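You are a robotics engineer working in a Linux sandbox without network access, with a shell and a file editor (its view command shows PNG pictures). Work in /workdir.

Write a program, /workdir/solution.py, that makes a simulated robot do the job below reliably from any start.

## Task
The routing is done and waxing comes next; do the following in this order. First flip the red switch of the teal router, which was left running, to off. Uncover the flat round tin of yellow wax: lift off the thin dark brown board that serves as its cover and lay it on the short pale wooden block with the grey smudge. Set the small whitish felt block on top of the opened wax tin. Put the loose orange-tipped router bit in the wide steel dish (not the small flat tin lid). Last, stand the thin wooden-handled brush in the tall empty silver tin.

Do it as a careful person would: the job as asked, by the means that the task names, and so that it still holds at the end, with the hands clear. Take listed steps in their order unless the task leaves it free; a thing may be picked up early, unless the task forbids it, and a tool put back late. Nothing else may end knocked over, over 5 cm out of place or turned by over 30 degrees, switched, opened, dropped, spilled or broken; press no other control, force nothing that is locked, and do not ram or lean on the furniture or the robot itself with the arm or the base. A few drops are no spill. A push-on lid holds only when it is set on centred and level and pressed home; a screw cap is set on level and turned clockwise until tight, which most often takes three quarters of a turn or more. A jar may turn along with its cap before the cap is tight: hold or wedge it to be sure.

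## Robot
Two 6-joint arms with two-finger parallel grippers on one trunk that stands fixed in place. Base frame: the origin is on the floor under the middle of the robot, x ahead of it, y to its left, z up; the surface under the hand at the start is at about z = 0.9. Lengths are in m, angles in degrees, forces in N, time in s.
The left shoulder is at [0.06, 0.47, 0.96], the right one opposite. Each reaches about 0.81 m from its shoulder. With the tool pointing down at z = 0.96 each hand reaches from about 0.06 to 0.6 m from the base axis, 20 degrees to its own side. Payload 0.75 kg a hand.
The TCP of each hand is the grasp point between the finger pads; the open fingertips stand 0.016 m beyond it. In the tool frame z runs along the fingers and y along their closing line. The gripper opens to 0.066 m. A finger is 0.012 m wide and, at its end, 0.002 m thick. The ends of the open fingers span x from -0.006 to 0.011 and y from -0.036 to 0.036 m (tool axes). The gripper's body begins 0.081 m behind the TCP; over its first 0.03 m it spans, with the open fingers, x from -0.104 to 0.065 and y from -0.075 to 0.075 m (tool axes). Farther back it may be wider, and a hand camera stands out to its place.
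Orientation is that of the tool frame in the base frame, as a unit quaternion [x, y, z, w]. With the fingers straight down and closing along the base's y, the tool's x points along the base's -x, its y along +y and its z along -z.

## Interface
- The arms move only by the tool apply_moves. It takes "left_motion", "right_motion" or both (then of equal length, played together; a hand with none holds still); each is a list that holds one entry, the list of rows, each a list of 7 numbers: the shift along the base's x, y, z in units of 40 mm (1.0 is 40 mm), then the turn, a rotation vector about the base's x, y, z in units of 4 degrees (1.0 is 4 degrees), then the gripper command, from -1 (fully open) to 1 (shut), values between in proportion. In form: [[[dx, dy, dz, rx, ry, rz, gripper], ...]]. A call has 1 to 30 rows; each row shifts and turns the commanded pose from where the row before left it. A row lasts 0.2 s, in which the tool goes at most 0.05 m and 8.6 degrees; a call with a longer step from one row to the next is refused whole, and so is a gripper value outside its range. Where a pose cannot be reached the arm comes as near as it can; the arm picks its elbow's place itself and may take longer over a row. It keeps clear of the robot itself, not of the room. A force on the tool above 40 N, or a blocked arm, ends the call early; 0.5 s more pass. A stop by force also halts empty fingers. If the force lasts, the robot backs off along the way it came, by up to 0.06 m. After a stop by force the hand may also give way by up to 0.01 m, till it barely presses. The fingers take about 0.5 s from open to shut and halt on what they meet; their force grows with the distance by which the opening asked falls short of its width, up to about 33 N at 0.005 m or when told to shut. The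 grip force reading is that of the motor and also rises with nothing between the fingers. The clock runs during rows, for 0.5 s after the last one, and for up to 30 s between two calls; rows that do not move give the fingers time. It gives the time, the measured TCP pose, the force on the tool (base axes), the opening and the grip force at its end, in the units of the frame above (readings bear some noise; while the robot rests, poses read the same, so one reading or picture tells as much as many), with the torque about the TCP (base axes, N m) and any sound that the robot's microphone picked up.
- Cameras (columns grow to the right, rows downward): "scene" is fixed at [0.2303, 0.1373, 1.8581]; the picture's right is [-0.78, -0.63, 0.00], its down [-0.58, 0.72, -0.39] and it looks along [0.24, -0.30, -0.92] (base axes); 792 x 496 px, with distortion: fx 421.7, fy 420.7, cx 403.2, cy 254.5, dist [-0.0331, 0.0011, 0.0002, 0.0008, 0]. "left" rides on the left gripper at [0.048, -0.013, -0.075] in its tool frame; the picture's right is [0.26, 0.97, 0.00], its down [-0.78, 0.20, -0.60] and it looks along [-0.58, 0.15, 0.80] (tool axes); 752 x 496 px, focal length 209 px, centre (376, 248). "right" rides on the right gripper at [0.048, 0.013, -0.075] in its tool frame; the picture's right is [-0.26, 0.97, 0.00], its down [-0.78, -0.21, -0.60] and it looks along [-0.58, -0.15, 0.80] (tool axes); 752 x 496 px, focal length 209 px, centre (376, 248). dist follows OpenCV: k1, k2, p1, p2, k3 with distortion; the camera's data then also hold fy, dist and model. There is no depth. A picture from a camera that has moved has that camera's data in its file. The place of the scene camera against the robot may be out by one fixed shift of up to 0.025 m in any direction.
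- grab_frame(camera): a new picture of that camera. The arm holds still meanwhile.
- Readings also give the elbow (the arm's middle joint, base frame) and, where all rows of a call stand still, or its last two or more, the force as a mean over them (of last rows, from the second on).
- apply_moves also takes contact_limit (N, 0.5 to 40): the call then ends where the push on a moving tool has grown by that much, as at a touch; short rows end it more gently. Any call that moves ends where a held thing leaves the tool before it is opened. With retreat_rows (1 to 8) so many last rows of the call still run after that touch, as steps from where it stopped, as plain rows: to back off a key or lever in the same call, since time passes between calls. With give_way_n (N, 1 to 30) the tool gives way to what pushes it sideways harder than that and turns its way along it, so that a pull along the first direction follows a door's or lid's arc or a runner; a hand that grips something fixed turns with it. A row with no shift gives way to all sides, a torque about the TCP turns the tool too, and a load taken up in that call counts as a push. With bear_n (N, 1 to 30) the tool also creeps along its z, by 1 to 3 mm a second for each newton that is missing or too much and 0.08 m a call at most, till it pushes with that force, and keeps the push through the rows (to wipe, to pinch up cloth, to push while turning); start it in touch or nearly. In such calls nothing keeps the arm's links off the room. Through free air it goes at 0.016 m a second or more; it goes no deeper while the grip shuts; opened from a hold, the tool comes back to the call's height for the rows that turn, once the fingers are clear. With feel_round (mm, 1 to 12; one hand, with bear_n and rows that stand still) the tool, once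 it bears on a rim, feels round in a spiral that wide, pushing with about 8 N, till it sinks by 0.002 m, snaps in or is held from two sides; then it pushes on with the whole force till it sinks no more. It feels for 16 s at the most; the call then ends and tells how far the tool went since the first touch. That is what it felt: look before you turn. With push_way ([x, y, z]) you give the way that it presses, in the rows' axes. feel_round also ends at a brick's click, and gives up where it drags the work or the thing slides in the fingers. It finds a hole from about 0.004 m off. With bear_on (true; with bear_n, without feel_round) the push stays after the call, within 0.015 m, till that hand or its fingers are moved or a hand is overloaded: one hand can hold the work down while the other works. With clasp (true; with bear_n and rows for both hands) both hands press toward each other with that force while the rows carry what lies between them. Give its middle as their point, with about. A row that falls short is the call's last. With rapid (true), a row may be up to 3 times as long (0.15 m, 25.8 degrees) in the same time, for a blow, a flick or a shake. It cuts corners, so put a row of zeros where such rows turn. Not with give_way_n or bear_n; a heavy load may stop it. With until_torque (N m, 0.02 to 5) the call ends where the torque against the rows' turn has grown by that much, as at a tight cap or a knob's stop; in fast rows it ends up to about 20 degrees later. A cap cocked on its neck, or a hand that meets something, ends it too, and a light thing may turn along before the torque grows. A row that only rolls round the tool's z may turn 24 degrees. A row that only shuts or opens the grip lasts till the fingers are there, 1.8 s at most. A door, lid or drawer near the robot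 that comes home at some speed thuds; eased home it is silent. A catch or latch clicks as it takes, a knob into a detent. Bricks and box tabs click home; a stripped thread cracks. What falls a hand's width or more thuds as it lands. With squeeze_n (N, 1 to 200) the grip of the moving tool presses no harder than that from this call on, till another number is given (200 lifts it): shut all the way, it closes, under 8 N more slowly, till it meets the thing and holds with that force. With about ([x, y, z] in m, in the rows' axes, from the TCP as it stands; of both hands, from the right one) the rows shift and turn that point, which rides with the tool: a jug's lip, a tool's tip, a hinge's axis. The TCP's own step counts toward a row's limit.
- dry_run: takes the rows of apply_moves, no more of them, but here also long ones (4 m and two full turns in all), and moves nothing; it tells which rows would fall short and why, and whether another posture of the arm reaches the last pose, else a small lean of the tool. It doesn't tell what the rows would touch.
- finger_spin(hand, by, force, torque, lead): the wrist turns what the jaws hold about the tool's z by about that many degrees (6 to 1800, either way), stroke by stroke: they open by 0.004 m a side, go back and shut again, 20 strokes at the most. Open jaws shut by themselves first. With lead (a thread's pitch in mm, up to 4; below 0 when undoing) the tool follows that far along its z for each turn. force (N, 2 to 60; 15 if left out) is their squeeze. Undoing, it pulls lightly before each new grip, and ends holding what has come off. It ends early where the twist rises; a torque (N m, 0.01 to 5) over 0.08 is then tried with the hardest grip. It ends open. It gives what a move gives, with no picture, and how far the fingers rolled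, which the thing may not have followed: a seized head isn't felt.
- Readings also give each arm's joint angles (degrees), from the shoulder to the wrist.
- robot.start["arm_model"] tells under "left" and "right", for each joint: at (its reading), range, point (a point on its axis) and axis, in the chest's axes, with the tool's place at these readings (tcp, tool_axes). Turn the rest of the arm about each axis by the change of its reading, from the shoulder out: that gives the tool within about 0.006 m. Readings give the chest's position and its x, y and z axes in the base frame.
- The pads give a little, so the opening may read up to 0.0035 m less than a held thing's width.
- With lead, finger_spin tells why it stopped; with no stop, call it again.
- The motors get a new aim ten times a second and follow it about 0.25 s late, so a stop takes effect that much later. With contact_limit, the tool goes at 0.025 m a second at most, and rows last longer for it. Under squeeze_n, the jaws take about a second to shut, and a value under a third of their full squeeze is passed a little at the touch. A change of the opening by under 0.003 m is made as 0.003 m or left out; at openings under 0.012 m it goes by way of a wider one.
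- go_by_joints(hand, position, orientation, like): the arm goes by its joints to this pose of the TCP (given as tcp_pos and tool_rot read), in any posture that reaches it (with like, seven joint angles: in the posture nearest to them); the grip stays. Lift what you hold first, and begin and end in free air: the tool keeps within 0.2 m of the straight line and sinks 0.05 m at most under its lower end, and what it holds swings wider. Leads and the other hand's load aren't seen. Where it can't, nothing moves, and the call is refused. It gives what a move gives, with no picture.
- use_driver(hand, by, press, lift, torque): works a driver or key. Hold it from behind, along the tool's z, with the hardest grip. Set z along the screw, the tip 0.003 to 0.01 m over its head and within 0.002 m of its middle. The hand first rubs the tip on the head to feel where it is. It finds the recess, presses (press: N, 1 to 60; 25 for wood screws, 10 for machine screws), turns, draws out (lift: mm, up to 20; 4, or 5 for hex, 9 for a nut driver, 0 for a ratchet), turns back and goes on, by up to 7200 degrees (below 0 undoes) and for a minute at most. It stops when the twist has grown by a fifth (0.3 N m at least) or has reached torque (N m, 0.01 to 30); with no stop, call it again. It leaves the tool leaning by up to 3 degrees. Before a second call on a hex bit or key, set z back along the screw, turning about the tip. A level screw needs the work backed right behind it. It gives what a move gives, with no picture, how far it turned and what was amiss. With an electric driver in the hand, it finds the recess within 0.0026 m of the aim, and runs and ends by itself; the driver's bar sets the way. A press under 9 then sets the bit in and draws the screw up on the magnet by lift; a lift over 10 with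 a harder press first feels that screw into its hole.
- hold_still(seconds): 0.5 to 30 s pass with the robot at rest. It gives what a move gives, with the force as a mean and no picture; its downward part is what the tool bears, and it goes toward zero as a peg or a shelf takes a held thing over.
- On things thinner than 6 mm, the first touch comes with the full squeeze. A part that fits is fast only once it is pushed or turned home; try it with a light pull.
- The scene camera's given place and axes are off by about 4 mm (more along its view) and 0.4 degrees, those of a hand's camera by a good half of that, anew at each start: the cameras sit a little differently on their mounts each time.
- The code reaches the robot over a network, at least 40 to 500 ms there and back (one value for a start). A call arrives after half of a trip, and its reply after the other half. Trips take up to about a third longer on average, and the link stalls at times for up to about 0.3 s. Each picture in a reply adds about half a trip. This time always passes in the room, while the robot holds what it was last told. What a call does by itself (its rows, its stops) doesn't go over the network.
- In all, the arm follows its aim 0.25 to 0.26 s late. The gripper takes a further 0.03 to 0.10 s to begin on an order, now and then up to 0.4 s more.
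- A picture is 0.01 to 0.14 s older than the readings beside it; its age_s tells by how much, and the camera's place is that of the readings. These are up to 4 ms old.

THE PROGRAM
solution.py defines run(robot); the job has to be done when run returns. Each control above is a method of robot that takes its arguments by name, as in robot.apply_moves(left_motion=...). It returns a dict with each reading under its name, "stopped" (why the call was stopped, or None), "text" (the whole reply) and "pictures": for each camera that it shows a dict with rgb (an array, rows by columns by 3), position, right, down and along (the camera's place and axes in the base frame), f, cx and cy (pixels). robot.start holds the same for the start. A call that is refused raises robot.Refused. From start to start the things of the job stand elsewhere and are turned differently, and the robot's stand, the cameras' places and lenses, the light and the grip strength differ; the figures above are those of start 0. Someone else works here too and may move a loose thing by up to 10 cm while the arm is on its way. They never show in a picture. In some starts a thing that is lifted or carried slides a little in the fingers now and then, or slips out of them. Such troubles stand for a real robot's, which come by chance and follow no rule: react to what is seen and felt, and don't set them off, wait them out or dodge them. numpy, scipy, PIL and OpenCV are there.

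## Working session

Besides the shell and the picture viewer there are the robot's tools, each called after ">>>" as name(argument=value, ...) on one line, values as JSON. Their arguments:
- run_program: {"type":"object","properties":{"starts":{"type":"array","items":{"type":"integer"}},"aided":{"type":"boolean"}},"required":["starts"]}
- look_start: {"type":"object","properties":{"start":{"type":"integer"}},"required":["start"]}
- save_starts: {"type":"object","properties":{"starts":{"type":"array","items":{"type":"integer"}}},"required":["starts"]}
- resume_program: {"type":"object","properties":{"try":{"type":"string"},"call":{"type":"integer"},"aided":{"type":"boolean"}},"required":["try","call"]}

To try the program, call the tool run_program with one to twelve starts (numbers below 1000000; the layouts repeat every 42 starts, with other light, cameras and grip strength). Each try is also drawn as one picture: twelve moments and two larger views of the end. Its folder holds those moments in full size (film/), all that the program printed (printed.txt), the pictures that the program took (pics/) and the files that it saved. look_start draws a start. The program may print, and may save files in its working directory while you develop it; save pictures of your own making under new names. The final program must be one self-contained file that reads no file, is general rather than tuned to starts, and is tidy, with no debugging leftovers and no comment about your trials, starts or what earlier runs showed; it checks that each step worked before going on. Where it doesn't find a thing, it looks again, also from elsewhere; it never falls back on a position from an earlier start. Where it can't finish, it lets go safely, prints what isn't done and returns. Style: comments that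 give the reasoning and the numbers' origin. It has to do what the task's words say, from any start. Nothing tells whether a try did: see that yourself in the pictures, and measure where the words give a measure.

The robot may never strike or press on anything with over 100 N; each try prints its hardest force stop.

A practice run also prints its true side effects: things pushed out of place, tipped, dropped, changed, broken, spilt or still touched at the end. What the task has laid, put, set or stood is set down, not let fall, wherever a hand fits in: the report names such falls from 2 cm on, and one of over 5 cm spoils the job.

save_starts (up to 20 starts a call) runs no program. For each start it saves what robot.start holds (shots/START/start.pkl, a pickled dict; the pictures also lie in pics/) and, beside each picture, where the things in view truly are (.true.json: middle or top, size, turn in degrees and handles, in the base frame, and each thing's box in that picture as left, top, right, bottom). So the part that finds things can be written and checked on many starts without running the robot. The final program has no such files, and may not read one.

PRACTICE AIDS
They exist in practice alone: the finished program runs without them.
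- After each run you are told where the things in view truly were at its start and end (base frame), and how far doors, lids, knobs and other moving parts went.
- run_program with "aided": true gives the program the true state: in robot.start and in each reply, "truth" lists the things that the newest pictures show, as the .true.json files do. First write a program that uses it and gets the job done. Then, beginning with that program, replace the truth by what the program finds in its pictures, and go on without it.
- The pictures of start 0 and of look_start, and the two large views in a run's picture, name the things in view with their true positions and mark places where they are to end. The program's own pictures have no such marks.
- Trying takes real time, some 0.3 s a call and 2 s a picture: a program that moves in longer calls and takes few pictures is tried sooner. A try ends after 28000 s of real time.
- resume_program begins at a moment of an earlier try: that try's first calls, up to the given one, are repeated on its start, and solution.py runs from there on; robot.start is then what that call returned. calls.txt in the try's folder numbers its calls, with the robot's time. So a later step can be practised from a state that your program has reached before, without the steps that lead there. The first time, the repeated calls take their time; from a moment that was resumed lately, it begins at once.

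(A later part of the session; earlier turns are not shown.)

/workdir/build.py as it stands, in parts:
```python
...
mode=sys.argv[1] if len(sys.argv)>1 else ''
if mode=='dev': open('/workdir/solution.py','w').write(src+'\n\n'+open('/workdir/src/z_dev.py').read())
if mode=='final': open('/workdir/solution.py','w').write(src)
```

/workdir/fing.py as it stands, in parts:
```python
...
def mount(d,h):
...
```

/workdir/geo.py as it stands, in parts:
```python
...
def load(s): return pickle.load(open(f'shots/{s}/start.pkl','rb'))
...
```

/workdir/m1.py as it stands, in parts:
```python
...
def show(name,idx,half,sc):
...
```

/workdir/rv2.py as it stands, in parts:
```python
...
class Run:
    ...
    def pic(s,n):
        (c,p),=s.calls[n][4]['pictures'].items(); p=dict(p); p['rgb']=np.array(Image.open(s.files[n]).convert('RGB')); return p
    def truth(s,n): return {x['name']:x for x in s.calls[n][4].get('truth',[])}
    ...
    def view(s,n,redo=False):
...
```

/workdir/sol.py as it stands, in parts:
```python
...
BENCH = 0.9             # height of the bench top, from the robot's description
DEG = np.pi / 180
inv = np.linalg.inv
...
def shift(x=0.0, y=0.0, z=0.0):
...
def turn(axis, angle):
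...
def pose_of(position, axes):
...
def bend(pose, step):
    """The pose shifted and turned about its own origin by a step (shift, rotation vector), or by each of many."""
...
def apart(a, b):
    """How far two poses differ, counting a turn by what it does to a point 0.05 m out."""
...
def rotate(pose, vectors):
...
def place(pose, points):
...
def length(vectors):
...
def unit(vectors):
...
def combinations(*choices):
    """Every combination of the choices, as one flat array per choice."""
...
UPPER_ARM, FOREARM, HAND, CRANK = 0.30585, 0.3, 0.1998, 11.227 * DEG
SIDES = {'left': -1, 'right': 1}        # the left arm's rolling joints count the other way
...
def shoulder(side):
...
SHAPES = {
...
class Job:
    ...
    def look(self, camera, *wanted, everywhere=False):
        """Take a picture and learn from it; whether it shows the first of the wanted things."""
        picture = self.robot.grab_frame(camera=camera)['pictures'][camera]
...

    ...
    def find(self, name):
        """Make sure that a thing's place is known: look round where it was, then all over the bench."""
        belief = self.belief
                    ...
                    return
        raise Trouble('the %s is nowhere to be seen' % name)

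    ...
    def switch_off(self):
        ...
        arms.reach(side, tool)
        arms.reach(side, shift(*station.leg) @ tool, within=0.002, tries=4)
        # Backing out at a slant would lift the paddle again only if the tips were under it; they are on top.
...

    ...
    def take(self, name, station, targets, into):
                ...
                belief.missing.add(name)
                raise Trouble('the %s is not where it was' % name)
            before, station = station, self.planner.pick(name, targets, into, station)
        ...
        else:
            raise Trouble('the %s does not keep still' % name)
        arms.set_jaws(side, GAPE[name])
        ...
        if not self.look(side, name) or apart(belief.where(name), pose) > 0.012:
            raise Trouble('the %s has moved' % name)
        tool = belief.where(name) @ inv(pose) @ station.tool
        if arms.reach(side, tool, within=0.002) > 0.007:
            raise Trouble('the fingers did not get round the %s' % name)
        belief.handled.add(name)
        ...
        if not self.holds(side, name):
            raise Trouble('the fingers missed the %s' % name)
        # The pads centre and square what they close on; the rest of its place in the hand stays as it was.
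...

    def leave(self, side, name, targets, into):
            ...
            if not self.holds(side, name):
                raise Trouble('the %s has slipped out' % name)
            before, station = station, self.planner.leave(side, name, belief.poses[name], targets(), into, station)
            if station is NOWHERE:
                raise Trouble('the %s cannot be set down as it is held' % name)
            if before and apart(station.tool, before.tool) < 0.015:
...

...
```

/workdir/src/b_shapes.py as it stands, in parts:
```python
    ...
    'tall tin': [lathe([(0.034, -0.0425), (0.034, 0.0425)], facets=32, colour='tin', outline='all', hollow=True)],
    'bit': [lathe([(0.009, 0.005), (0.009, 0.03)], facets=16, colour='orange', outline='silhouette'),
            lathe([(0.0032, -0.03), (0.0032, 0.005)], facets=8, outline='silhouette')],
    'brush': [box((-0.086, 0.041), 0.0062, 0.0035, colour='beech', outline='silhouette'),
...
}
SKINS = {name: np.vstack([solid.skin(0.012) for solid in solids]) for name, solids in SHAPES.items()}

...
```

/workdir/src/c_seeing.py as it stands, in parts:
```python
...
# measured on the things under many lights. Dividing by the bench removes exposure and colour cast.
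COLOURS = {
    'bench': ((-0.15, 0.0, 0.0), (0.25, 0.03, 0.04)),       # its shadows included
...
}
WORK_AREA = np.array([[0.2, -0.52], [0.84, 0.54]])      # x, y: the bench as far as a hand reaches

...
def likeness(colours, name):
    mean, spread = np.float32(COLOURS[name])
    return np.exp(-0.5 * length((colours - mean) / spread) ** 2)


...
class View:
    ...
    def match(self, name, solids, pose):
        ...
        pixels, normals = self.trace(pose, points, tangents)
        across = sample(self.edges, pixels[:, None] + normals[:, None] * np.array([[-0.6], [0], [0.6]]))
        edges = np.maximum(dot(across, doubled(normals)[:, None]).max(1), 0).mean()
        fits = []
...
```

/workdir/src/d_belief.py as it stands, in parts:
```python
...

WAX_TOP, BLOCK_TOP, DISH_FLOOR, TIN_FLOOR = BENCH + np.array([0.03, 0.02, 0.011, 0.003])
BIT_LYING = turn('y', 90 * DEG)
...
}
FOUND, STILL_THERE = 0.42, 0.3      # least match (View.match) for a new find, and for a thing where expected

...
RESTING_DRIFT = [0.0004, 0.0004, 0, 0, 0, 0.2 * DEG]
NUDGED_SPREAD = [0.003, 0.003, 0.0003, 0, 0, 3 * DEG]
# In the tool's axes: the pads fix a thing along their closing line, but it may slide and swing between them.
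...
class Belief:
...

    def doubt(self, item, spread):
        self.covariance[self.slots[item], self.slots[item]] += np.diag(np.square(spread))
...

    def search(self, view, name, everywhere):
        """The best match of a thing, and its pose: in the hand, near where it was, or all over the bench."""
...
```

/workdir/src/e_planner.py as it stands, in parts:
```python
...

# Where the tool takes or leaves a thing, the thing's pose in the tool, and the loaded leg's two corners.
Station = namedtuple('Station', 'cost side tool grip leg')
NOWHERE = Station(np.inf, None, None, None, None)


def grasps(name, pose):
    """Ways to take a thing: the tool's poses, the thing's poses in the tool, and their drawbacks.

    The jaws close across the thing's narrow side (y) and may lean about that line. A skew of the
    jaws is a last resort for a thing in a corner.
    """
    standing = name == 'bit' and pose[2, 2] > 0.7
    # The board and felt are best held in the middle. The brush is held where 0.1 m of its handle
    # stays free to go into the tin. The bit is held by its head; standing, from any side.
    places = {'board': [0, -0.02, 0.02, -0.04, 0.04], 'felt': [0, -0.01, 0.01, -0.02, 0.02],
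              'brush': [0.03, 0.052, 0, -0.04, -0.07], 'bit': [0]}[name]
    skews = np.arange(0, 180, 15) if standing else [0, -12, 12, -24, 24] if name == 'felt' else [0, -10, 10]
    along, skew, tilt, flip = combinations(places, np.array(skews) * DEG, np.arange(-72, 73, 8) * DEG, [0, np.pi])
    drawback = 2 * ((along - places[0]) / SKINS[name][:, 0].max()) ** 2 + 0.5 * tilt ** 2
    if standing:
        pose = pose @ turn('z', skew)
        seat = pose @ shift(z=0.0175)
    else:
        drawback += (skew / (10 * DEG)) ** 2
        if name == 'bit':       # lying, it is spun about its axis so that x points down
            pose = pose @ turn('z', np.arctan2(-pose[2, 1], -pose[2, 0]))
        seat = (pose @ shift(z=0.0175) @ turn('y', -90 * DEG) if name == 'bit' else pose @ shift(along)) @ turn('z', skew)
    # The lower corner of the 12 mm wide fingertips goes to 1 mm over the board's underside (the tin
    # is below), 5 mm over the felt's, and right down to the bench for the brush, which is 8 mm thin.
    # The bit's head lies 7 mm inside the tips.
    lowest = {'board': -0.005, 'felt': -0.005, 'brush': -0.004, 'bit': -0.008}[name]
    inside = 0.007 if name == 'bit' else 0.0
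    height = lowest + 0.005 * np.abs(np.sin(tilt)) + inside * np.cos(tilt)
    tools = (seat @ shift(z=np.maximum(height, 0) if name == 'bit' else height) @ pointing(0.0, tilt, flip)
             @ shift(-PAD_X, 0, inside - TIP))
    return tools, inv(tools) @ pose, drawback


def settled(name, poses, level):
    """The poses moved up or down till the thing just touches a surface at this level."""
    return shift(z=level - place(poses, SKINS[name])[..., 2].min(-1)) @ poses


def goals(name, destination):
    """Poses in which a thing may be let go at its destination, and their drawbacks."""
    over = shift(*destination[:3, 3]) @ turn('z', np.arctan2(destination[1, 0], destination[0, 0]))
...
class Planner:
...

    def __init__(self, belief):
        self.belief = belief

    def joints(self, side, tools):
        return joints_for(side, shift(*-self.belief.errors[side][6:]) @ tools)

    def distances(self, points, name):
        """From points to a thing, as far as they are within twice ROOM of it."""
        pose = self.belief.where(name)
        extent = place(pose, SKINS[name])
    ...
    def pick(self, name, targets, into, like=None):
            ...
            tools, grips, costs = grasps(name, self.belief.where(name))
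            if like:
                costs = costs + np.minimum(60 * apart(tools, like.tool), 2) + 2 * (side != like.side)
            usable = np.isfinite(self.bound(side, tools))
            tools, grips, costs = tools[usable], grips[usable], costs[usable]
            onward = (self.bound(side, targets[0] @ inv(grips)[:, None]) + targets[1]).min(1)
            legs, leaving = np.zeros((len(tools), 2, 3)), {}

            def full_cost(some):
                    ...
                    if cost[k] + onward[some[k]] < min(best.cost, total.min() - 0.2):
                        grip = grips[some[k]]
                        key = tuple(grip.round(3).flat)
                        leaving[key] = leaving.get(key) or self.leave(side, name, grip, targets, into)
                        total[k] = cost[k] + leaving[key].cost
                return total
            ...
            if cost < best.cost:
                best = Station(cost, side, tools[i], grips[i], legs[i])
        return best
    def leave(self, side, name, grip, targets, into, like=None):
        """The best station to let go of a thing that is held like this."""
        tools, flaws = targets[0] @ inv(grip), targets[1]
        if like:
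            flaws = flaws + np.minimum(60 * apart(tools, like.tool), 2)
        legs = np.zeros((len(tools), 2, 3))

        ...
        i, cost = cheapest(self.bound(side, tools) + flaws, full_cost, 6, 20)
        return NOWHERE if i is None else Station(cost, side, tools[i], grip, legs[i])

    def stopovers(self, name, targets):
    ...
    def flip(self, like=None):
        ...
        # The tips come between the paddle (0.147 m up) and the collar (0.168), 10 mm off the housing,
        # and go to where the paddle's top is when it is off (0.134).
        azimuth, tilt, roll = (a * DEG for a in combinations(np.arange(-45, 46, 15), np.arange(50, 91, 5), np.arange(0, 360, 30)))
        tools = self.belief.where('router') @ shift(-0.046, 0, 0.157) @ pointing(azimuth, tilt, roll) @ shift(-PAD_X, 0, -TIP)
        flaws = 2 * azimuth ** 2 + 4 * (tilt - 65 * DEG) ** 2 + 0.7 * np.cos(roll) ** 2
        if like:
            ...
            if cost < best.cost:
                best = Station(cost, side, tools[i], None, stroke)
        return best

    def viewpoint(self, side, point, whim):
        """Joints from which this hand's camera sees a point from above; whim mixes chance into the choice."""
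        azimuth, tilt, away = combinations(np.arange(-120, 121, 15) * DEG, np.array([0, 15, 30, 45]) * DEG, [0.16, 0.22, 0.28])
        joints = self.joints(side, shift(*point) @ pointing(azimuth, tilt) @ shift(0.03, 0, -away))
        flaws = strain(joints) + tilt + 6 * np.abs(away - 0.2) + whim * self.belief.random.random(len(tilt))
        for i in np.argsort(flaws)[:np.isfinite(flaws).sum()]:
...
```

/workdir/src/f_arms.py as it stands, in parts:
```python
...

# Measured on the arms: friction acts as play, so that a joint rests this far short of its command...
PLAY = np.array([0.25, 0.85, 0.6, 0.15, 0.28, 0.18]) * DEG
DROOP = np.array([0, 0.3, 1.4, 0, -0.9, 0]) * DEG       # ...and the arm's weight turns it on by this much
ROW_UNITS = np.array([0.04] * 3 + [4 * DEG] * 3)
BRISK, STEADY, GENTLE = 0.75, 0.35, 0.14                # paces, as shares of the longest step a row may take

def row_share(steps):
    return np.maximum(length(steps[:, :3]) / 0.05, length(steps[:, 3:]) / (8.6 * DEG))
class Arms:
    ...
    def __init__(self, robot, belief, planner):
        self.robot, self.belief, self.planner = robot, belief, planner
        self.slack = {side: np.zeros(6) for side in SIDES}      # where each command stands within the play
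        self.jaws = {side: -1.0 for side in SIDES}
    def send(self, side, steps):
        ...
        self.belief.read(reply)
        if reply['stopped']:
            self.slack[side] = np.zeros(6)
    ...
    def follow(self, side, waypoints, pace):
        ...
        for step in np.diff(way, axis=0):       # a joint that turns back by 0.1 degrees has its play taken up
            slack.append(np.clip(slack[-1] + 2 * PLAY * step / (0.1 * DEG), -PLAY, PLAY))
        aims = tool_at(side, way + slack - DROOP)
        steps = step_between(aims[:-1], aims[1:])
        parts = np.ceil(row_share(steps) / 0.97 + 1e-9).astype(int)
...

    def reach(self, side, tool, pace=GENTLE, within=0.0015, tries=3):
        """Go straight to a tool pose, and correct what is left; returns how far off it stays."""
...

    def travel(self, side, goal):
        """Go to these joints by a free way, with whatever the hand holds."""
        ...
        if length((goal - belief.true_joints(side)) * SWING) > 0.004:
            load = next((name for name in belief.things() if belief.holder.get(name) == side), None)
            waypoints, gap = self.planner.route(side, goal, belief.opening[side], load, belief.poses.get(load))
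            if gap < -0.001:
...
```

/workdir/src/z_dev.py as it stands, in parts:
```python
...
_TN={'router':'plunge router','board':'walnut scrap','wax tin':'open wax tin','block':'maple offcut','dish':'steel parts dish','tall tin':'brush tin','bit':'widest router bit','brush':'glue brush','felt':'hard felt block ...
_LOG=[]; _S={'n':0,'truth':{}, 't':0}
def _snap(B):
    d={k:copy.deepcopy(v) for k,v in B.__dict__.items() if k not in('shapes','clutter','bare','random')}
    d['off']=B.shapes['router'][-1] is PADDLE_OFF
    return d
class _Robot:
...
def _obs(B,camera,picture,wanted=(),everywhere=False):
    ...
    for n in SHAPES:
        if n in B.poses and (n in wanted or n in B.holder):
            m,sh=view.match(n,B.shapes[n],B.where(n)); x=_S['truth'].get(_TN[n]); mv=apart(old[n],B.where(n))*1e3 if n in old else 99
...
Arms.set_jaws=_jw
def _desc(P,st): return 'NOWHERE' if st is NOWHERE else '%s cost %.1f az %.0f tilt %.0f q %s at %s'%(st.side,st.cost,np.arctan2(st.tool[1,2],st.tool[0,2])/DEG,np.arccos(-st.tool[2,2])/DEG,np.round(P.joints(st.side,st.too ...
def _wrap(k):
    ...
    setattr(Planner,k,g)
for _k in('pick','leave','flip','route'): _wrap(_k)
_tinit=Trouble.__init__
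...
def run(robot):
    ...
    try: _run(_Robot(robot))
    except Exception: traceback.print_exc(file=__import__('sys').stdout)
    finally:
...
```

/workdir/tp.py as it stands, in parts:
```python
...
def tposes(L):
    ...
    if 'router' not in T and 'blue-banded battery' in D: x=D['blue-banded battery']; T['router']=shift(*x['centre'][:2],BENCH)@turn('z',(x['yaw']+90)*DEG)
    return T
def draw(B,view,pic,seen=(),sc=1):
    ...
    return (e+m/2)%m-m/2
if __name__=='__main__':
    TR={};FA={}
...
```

View /workdir/v/b.png

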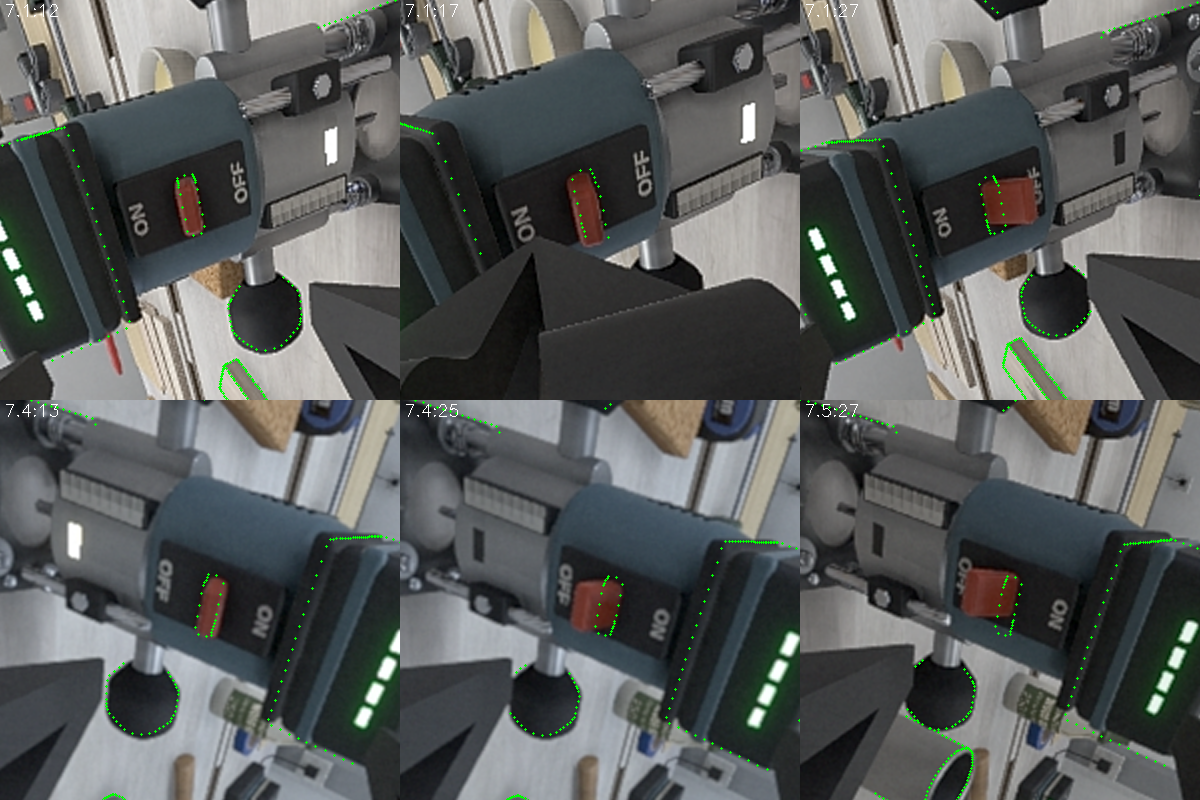

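View /workdir/v/a.png

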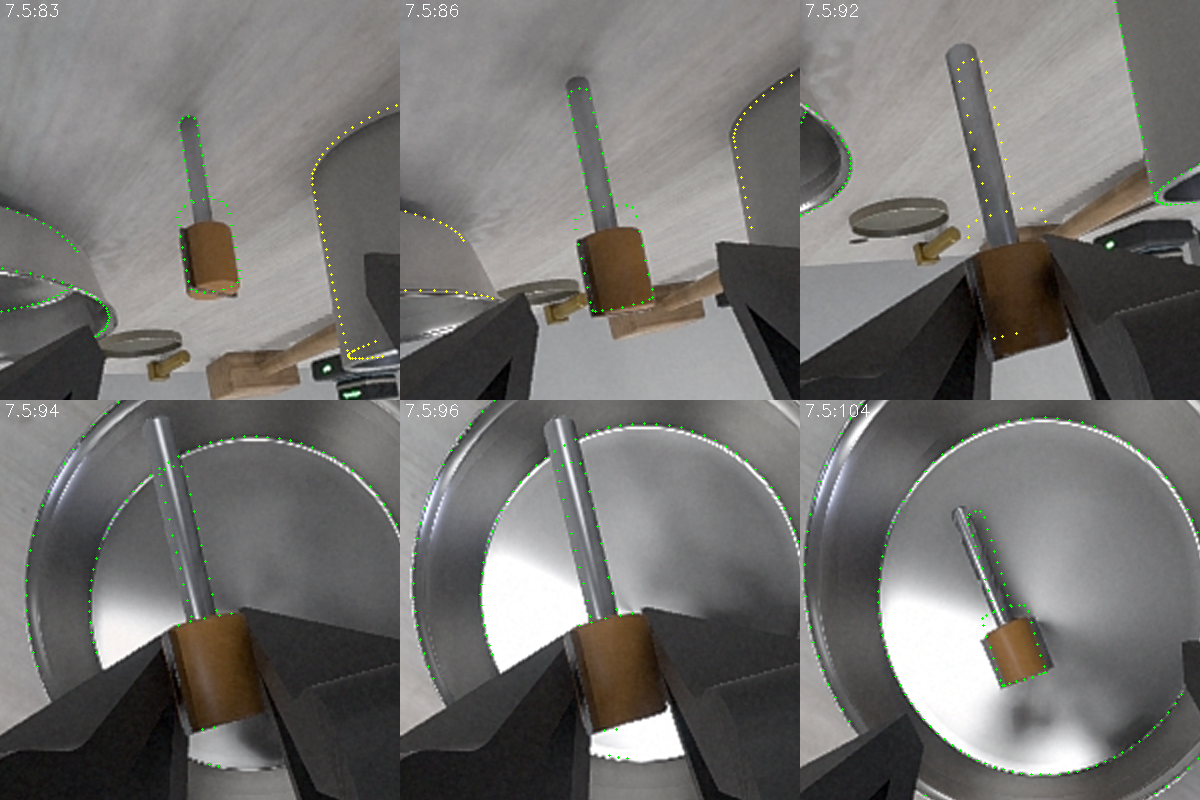

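```bash
cd /workdir; export OMP_NUM_THREADS=1; cat > fb.py <<'E'
from rv2 import *
import sol
R=Run('7.5'); print([ (k,x.get('size'),x.get('foot_top_z')) for k,x in R.truth(10).items() if 'size' in x])
V=[R.view(n)[:2] for n in (83,86,92,94,104)]
def sc(shape):
    out=[]
    for B,v in V:
        B.shapes['bit']=shape; B.random=np.random.default_rng(0)
        p=B.where('bit'); sp=[.004]*3+[.1]*3
        poses=v.sift(shape,bend(p,B.random.standard_normal((4000,6))*[.003,.003,.003,.05,.05,.05]*(2 if 'bit' in B.holder else 1)),6)
        out.append(B.best_of(v,'bit',poses,sp)[0])
    return np.array(out)
for z0,rh,rs in [(.005,.009,.0032),(.009,.009,.0032),(.011,.009,.0032),(.012,.009,.0032),(.013,.009,.0032),(.011,.0083,.0032),(.011,.0097,.0032),(.011,.009,.0028),(.011,.009,.0036)]:
    s=sc([lathe([(rh,z0),(rh,.03)],facets=16,colour='orange',outline='silhouette'),lathe([(rs,-.03),(rs,z0)],facets=8,outline='silhouette')]); print(z0,rh,rs,s,s.mean().round(3))
E
python3 fb.py;  python3 rv2.py 7.5:119,121,132,69,78,42; grep -n "118 \|121 \|132 " runs/007_start5/printed.txt | cut -c1-150; python3 -c "
from rv2 import *
R=Run('7.5')
for n in (112,119,121,132,134): print(n,R.truth(n).get('glue brush'))
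print(R.truth(104).get('widest router bit'))"
```

```text
[('walnut scrap', [0.14, 0.05, 0.012], [0.93, 0.942]), ('maple offcut', [0.16, 0.058, 0.02], [0.9, 0.92]), ('hard felt block', [0.065, 0.045, 0.02], [0.9, 0.92]), ('open wax tin', [0.084, 0.084, 0.03], [0.9, 0.93]), ('widest router bit', [0.018, 0.018, 0.06], [0.9, 0.96]), ('steel parts dish', [0.15, 0.146, 0.042], [0.9, 0.942]), ('glue brush', [0.172, 0.015, 0.009], [0.9, 0.909]), ('brush tin', [0.068, 0.068, 0.085], [0.9, 0.985]), ('wax tin lid', [0.087, 0.087, 0.009], [0.9, 0.909])]
0.005 0.009 0.0032 [0.51 0.36 0.18 0.45 0.49] 0.398
0.009 0.009 0.0032 [0.58 0.42 0.17 0.43 0.59] 0.439
0.011 0.009 0.0032 [0.66 0.46 0.22 0.38 0.58] 0.459
0.012 0.009 0.0032 [0.64 0.47 0.22 0.45 0.6 ] 0.475
0.013 0.009 0.0032 [0.6  0.46 0.23 0.47 0.59] 0.471
0.011 0.0083 0.0032 [0.65 0.43 0.2  0.43 0.6 ] 0.464
0.011 0.0097 0.0032 [0.65 0.42 0.21 0.45 0.55] 0.455
0.011 0.009 0.0028 [0.65 0.46 0.19 0.36 0.59] 0.451
0.011 0.009 0.0036 [0.67 0.44 0.2  0.4  0.6 ] 0.462
86: 94 leave  right cost 1.1 az -121 tilt 18 q [ 25  11 103 -10  82 -19] at [15 -3 19] 0.0s
106:118   reach x1 miss 3.1 [ 2.1 -1.9  0.2] F [0.1, 2.0, -9.7]
110:121 t294 look right 0.6s  tall tin? 0.00/0.0 mv1 e[2 2 2] brush 0.41/0.5 mv4 e[-2 -7  0] 
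117:132 t311 look right 1.9s  brush 0.59/0.7 mv6 e[  0 -10   4] 
118:132   route right gap 40 0.1s
119:134 t318 look scene 5.8s  router 0.69/1.0 mv1 e block?! 0.06/1.0 mv0 e[121  32   0] brush?! 0.11/0.9 mv0 e[  1 -12   4] felt?! 0.00/1.0 mv0 e[0 3 
112 {'name': 'glue brush', 'centre': [0.363, -0.096, 0.904], 'size': [0.172, 0.015, 0.009], 'yaw': -152.0, 'tilt': 0, 'foot_top_z': [0.9, 0.909]}
119 {'name': 'glue brush', 'centre': [0.363, -0.099, 0.968], 'size': [0.172, 0.015, 0.009], 'yaw': -151.0, 'tilt': 0, 'foot_top_z': [0.964, 0.973]}
121 {'name': 'glue brush', 'centre': [0.532, -0.221, 1.098], 'size': [0.172, 0.015, 0.009], 'yaw': -81.0, 'tilt': 90, 'foot_top_z': [1.012, 1.184]}
132 {'name': 'glue brush', 'centre': [0.532, -0.213, 0.99], 'size': [0.172, 0.015, 0.009], 'yaw': -54.0, 'tilt': 91, 'foot_top_z': [0.904, 1.076]}
134 {'name': 'glue brush', 'centre': [0.531, -0.211, 0.99], 'size': [0.172, 0.015, 0.009], 'yaw': 99.0, 'tilt': 90, 'foot_top_z': [0.904, 1.076]}
{'name': 'widest router bit', 'centre': [0.38, -0.38, 0.923], 'size': [0.018, 0.018, 0.06], 'yaw': -34.0, 'tilt': 90, 'foot_top_z': [0.913, 0.932]}
```

View /workdir/v/a.png

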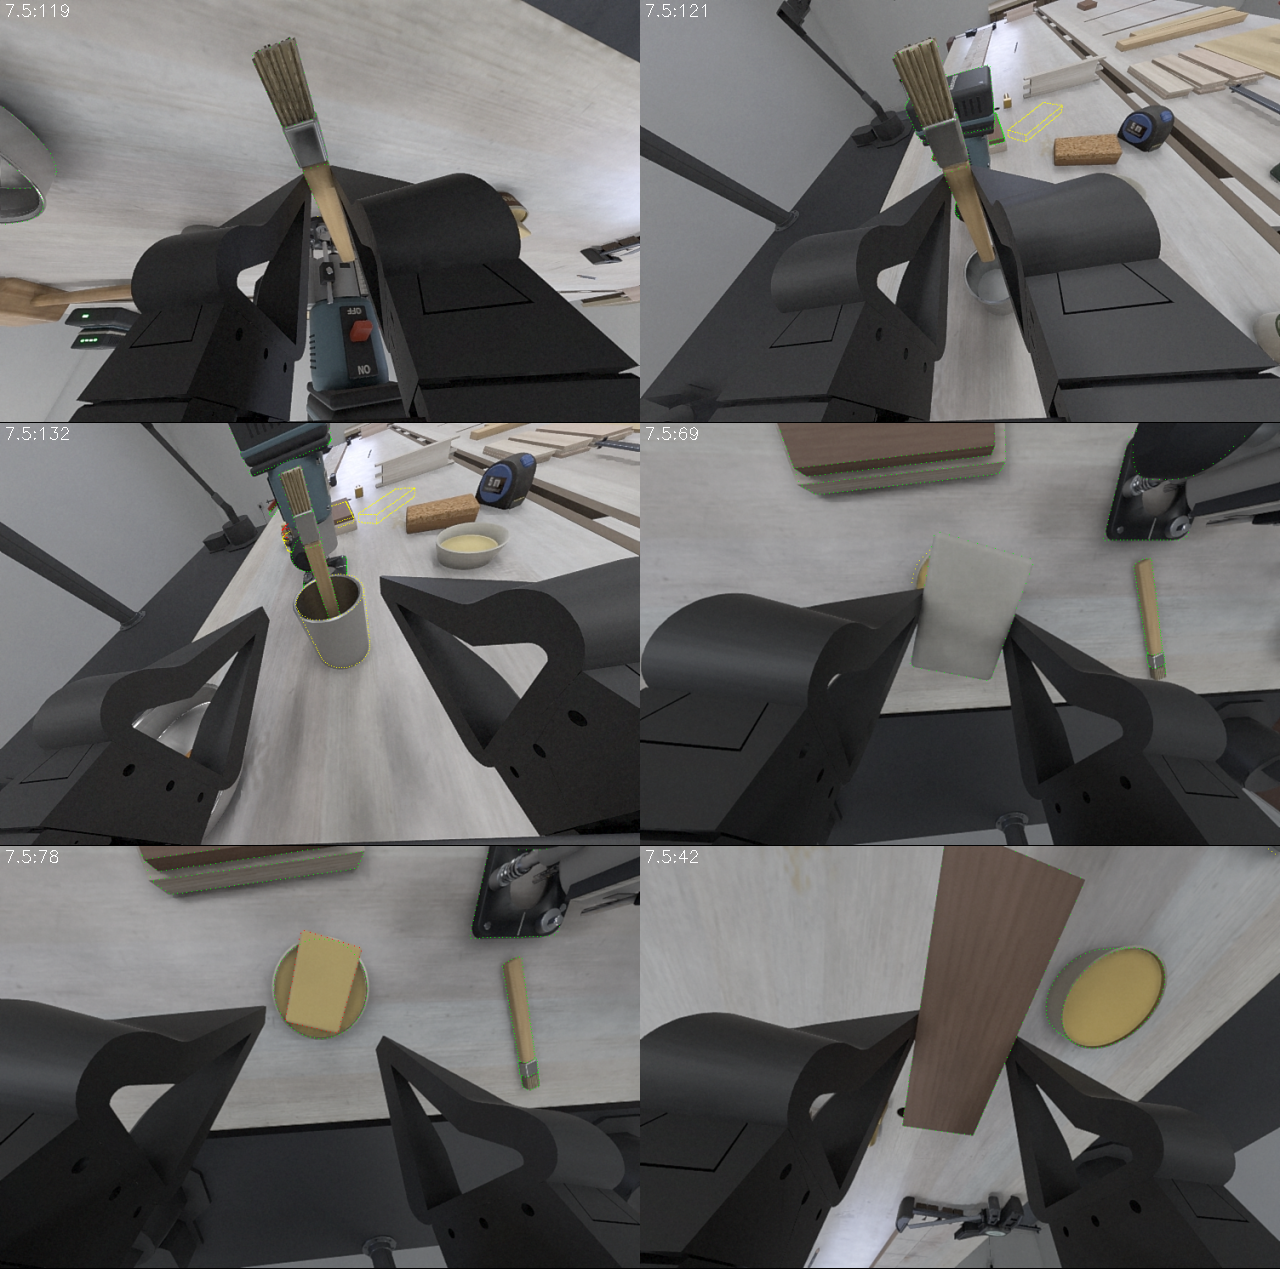

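```bash
cd /workdir; export OMP_NUM_THREADS=1; cat > lay.py <<'E'
from tp import *
def plan(T,B=None,extra=()):
    im=np.full((400,400,3),255,np.uint8); r=T['router'][:2,3]
    def px(P): return np.int32(np.c_[200-(P[:,1]-r[1])*620,130-(P[:,0]-r[0])*620])
    cols={'felt':(0,0,255),'brush':(0,128,255),'bit':(0,160,0),'router':(120,120,0)}
    for n in T:
        for s in SHAPES[n]: cv2.polylines(im,[cv2.convexHull(px(place(T[n],s.corners)))],True,cols.get(n,(90,90,90)),1,cv2.LINE_AA)
    for P,c in extra:
        for q in px(P): cv2.circle(im,tuple(map(int,q)),1,c,-1)
    return im
if __name__=='__main__':
    ims=[]
    for s in eval(sys.argv[1]):
        im=plan(truth(s)); cv2.putText(im,str(s),(4,16),0,.6,(0,0,0),1); ims.append(im)
    while len(ims)%3: ims.append(ims[0]*0)
    cv2.imwrite('v/a.png',np.vstack([np.hstack(ims[i:i+3]) for i in range(0,len(ims),3)]))
E
python3 lay.py [0,2,3,22,26,36,38,30,13]
```

```text
Traceback (most recent call last):
  File "/workdir/lay.py", line 14, in <module>
    im=plan(truth(s)); cv2.putText(im,str(s),(4,16),0,.6,(0,0,0),1); ims.append(im)
  File "/workdir/lay.py", line 3, in plan
    im=np.full((400,400,3),255,np.uint8); r=T['router'][:2,3]
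                                            ~^^^^^^^^^^
KeyError: 'router'
```

View /workdir/v/a.png

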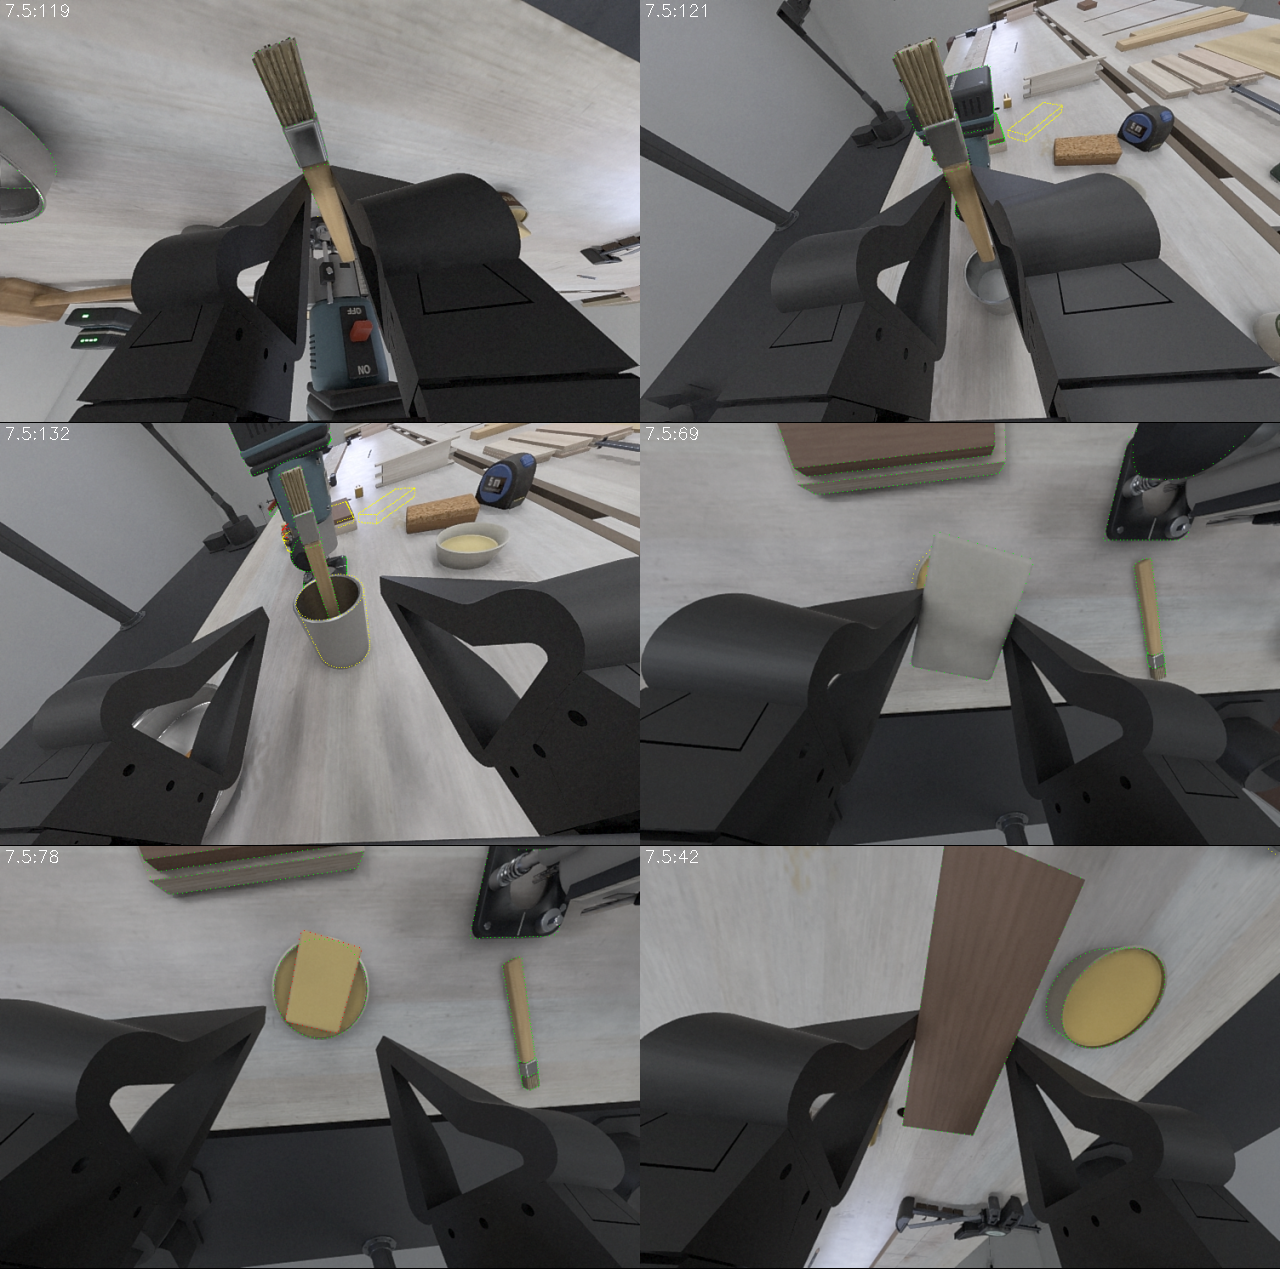

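```bash
cd /workdir; export OMP_NUM_THREADS=1; sed -i "s|^    return T$|    if 'router' not in T and 'wax tin' in T: T['router']=shift(T['wax tin'][0,3]+.09,T['wax tin'][1,3]-.19,BENCH)\n    return T|" tp.py; rm v/a.png; python3 lay.py [0,2,3,22,26,36,38,30,13]
```

```text
(no output)
```

View /workdir/v/a.png

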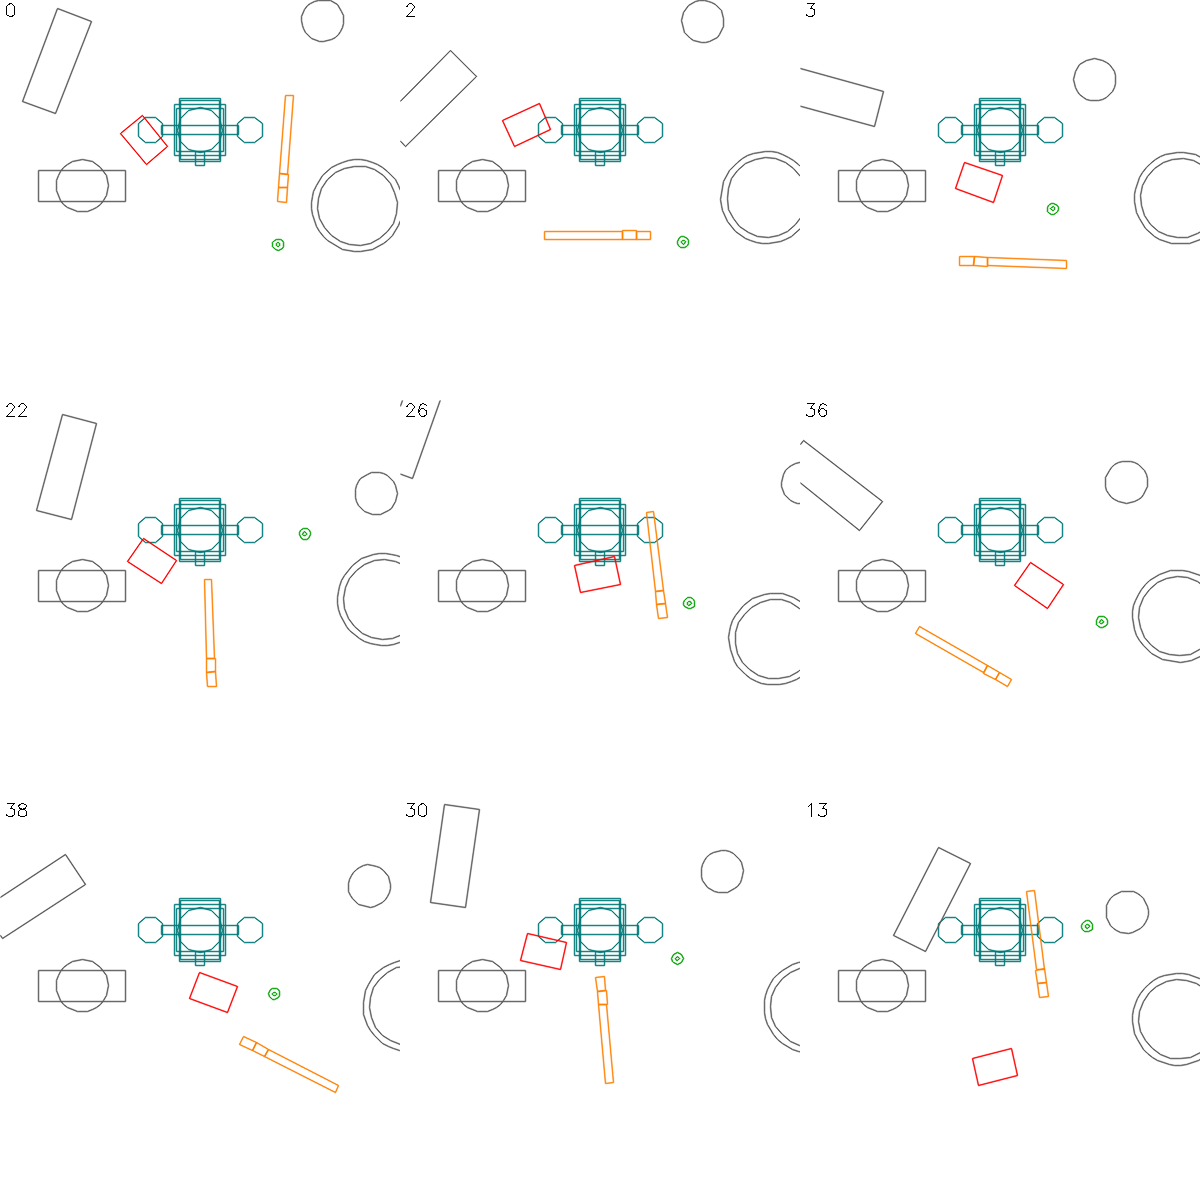

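```bash
cd /workdir; export OMP_NUM_THREADS=1; python3 -c "
from rv2 import *
R=Run('7.5'); print({k:v for k,v in R.calls[21][4].items() if not k.startswith(('left','right','text','truth'))})"
python3 - <<'E'
def sub(p,pairs):
    s=open(p).read()
    for a,b in pairs:
        assert s.count(a)==1,(p,a,s.count(a))
        s=s.replace(a,b)
    open(p,'w').write(s)
sub('src/b_shapes.py',[("lathe([(0.009, 0.005), (0.009, 0.03)]","lathe([(0.009, 0.012), (0.009, 0.03)]"),("(0.0032, 0.005)]","(0.0032, 0.012)]"),
("SKINS = {name","USED_FELT = [box(0.0325, 0.0225, 0.01, colour='used felt', outline='all')]       # it turns yellow on the wax\nSKINS = {name")])
s=open('src/c_seeing.py').read()
i=s.index("COLOURS = {"); j=s.index("WORK_AREA =")
s=s[:i]+'''HUES = {
    'bench': ((-0.15, 0.0, 0.0), (0.25, 0.03, 0.04)),       # its shadows included
    'walnut': ((-0.6, 0.19, 0.12), (0.3, 0.07, 0.07)),
    'maple': ((0.0, 0.03, 0.04), (0.22, 0.04, 0.045)),
    'felt': ((-0.1, 0.0, 0.035), (0.28, 0.035, 0.045)),
    'beech': ((-0.18, 0.14, 0.27), (0.28, 0.06, 0.11)),
    'bristle': ((-0.5, 0.09, 0.21), (0.35, 0.07, 0.12)),
    'orange': ((-0.45, 0.33, 0.36), (0.45, 0.15, 0.19)),
    'wax': ((-0.35, 0.13, 0.38), (0.35, 0.07, 0.16)),
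    'steel': ((0.0, -0.02, -0.01), (0.9, 0.045, 0.045)),
    'tin': ((-0.6, -0.02, -0.01), (0.65, 0.06, 0.06)),
    'black': ((-1.3, -0.04, -0.04), (0.5, 0.1, 0.1)),
    'red': ((-0.9, 0.75, 0.1), (0.7, 0.3, 0.2)),
}
COLOURS = {**{name: [name] for name in HUES}, 'used felt': ['felt', 'wax']}
'''+s[j:]
open('src/c_seeing.py','w').write(s)
sub('src/c_seeing.py',[('''    mean, spread = np.float32(COLOURS[name])
    return np.exp(-0.5 * length((colours - mean) / spread) ** 2)
''','''    hues = np.float32([HUES[hue] for hue in COLOURS[name]])
    return np.max([np.exp(-0.5 * length((colours - mean) / spread) ** 2) for mean, spread in hues], 0)
'''),
('''        across = sample(self.edges, pixels[:, None] + normals[:, None] * np.array([[-0.6], [0], [0.6]]))
''','''        leeway = np.hypot(0.6, 0.0006 * self.focal[0] / length(place(pose, points) - self.pose[:3, 3]))
        across = sample(self.edges, pixels[:, None] + (normals * leeway[:, None])[:, None] * np.linspace(-1, 1, 5)[:, None])
''')])
s=open('src/d_belief.py').read()
i=s.index("    def search(self")
s=s[:i]+'''    def in_the_tin(self):
        """Poses drawn at random in which the brush stands in the tall tin, bristles up."""
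        ends = self.random.uniform(-0.027, 0.027, (2, 6000, 2))        # where it meets the floor and the mouth
        foot, mouth = ends[:, (length(ends) < 0.027).all(0)]
        lean = mouth - foot
        return (shift(*(self.where('tall tin')[:2, 3] + foot).T, TIN_FLOOR) @ turn('z', np.arctan2(*lean.T[::-1]))
                @ turn('y', np.arctan2(length(lean), 0.082) - 90 * DEG) @ turn('x', self.random.uniform(0, np.pi, len(lean)))
                @ shift(0.086))

    def search(self, view, name, everywhere):
        """The best match of a thing, and its pose: in the hand, near where it was, or all over the bench."""
        self.aim(view)
        if name in self.holder:
            tool = self.where(self.holder[name])
            steps = self.random.standard_normal((3000, 6)) * HELD_SPREAD * [3, 1, 3, 1, 3, 1]
            return self.best_of(view, name, view.sift(self.shapes[name], tool @ bend(self.poses[name], steps)), HELD_SPREAD)
        if name == 'wax tin' and name not in self.poses:    # told from the dish of yellow glue by its cover
            if not self.knows('board'):
                return 0.0, None
            area = self.where('board')[:2, 3] + [[-0.04], [0.04]]
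        elif everywhere or name not in self.poses:
            area = WORK_AREA
        else:       # the other worker moves things by up to 0.1 m
            area = self.where(name)[:2, 3] + [[-0.14], [0.14]]
        poses = [pose for rest, span, support in RESTS[name][:None if name in self.handled else 1]
                 for pose in view.candidates(name, self.shapes[name], rest, span, area)
                 if view.suits(pose) and self.plausible(view, name, pose, support)]
        best = self.best_of(view, name, poses, RESTING_SPREAD)
        if name == 'brush' and name in self.handled and view.suits(self.where('tall tin')):
            standing = self.best_of(view, name, view.sift(self.shapes[name], self.in_the_tin()), LOOSE_SPREAD)
            best = max(best, standing, key=lambda pair: pair[0])
        return best

    def observe(self, camera, picture, wanted=(), everywhere=False):
        """Learn from a picture, and search it for the wanted things. Returns the view and what it shows."""
        if camera in SIDES:
            side, camera = camera, camera + ' camera'
            self.joints[side] = joints_for(side, camera_pose(picture) @ inv(self.mount[side]))
            self.doubt(side, np.multiply(ARM_DRIFT, min(1, 0.2 + length(self.joints[side] - self.last_look[side]))))
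            self.last_look[side] = self.joints[side]
        view = View(picture, camera, self.where(camera), self.blockers(camera))
        if camera != 'scene' and self.opening[side] > 0.06:
            self.commit(view, *self.fit(view, {side: finger_edges(self.opening[side])}))
        for name in self.things():
            self.doubt(name, HELD_SPREAD if name in self.holder else NUDGED_SPREAD if name in wanted[:1] else RESTING_DRIFT)
        known = [name for name in self.things() if self.knows(name) and view.suits(self.where(name))]
        change = self.fit(view, self.outlines(view, known))[0].copy()
        guess, seen = self.changed(change), []
        for name in SHAPES:
            guess.aim(view)
            holder = self.holder.get(name)
            match, share = view.match(name, self.shapes[name], guess.where(name)) if name in known else (0, 0)
            in_doubt = name in wanted and (everywhere or not self.knows(name) or share > 0.35 and match < SURE)
            rival, pose = guess.search(view, name, everywhere) if in_doubt else (0, None)
            if rival >= max(FOUND, match + 0.12):
                guess.put(name, pose, HELD_SPREAD, holder)
                # Its place on the bench is now known only through this picture, so it starts out wide open.
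                self.put(name, pose, np.multiply(HELD_SPREAD, 3) if holder else ANEW_SPREAD, holder)
                self.poses[name], change[self.slots[name]] = guess.poses[name], 0
                seen.append(name)
            elif match >= STILL_THERE and share > 0.15:
                seen.append(name)
            elif in_doubt and share > 0.35 and not holder:
                self.missing.add(name)
        self.commit(view, *self.fit(view, guess.outlines(view, seen), change, search=False))
        return view, seen


'''
open('src/d_belief.py','w').write(s)
sub('src/d_belief.py',[("FOUND, STILL_THERE = 0.42, 0.3      # least match (View.match) for a new find, and for a thing where expected",
"# The least match (View.match) for a thing where it is expected, for a new find, and for not searching further.\nSTILL_THERE, FOUND, SURE = 0.3, 0.42, 0.62"),
("NUDGED_SPREAD =","ANEW_SPREAD = [0.04, 0.04, 0.0004, 0.2 * DEG, 0.2 * DEG, 6 * DEG]\nLOOSE_SPREAD = [0.003, 0.003, 0.002, 3 * DEG, 3 * DEG, 4 * DEG]       # just let go\nNUDGED_SPREAD ="),
("0.02, 0.011, 0.003])","0.02, 0.012, 0.003])")])

s=open('src/e_planner.py').read()
i=s.index("def grasps"); j=s.index("def settled")
s=s[:i]+'''def grasps(name, pose):
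    """Ways to take a thing: the tool's poses, the thing's poses in the tool, and their drawbacks.

    The jaws close across the thing's narrow side (y) and may tilt about that line. For a thing in a
    corner they may also come skewed or, for the felt, canted sideways: closing squares it up.
    """
    standing = name == 'bit' and pose[2, 2] > 0.7
    # The board and felt are best held in the middle. The brush is held where 0.1 m of its handle
    # stays free to go into the tin. The bit is held by its head; standing, from any side.
    places = {'board': [0, -0.02, 0.02, -0.04, 0.04], 'felt': [0, -0.01, 0.01, -0.02, 0.02],
              'brush': [0.03, 0.052, 0, -0.04, -0.07], 'bit': [0]}[name]
    skews = np.arange(0, 180, 15) if standing else [0, -12, 12, -24, 24] if name == 'felt' else [0, -10, 10]
    along, skew, cant, tilt, flip = combinations(places, np.array(skews) * DEG, [0, -0.16, 0.16] if name == 'felt' else [0],
                                                 np.arange(-72, 73, 8) * DEG, [0, np.pi])
    drawback = 2 * ((along - places[0]) / SKINS[name][:, 0].max()) ** 2 + 0.5 * tilt ** 2 + 8 * np.abs(cant)
    if standing:
        pose = pose @ turn('z', skew)
        seat = pose @ shift(z=0.02)
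    else:
        drawback += (skew / (12 * DEG)) ** 2
        if name == 'bit':       # lying, it is spun about its axis so that x points down
            pose = pose @ turn('z', np.arctan2(-pose[2, 1], -pose[2, 0]))
        seat = (pose @ shift(z=0.02) @ turn('y', -90 * DEG) if name == 'bit' else pose @ shift(along)) @ turn('z', skew)
    # The lower corner of the 12 mm wide fingertips goes to 1 mm over the board's underside (the tin
    # is below), 5 mm over the felt's (less for the lower finger when canted), and right down to the
    # bench for the brush, which is 8 mm thin. The bit's head lies 7 mm inside the tips.
    lowest = {'board': -0.005, 'felt': -0.005, 'brush': -0.004, 'bit': -0.008}[name]
    inside = 0.007 if name == 'bit' else 0.0
    height = lowest + 0.005 * np.abs(np.sin(tilt)) + inside * np.cos(tilt) + 0.008 * np.abs(cant)
    tools = (seat @ shift(z=np.maximum(height, 0) if name == 'bit' else height) @ turn('x', cant)
             @ pointing(0.0, tilt, flip) @ shift(-PAD_X, 0, inside - TIP))
    return tools, squared(inv(tools) @ pose), drawback


def squared(grips):
    """A thing's poses in the tool once the pads have centred it and turned its sides parallel to them."""
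    across = grips[..., :3, 1]
    axis = np.cross(across, np.sign(across[..., 1:2]) * [0, 1, 0])
    turned = Rotation.from_rotvec(unit(axis) * np.arcsin(length(axis))[..., None]).as_matrix()
    tips = np.array([PAD_X, 0, TIP])
    offset = np.einsum('...ij,...j->...i', turned, grips[..., :3, 3] - tips)
    return pose_of((tips + offset) * [1, 0, 1], turned @ grips[..., :3, :3])


'''+s[j:]
open('src/e_planner.py','w').write(s)
sub('src/e_planner.py',[
("""# Where the tool takes or leaves a thing, the thing's pose in the tool, and the loaded leg's two corners.
Station = namedtuple('Station', 'cost side tool grip leg')
NOWHERE = Station(np.inf, None, None, None, None)
""","""# Where a tool does its work, the way it goes on from there (as offsets), and where its load is to end.
Station = namedtuple('Station', 'cost side tool leg into', defaults=[None])
NOWHERE = Station(np.inf, None, None, None)
"""),
("""    def __init__(self, belief):
        self.belief = belief
""","""    def __init__(self, belief):
        self.belief = belief
        self.whim = 0       # grows with each failure, so that a plan that failed is not simply repeated

    def bias(self, side, tools, like):
        \"\"\"What counts against tool poses besides their merits: chance, and being far from one already reached.\"\"\"
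        bias = self.whim * self.belief.random.random(len(tools))
        return bias if like is None else np.minimum(60 * apart(tools, like.tool), 2) + 2 * (side != like.side)
"""),
("""            if like:
                costs = costs + np.minimum(60 * apart(tools, like.tool), 2) + 2 * (side != like.side)
""","""            costs = costs + self.bias(side, tools, like)
"""),
("""            onward = (self.bound(side, targets[0] @ inv(grips)[:, None]) + targets[1]).min(1)
            legs, leaving = np.zeros((len(tools), 2, 3)), {}
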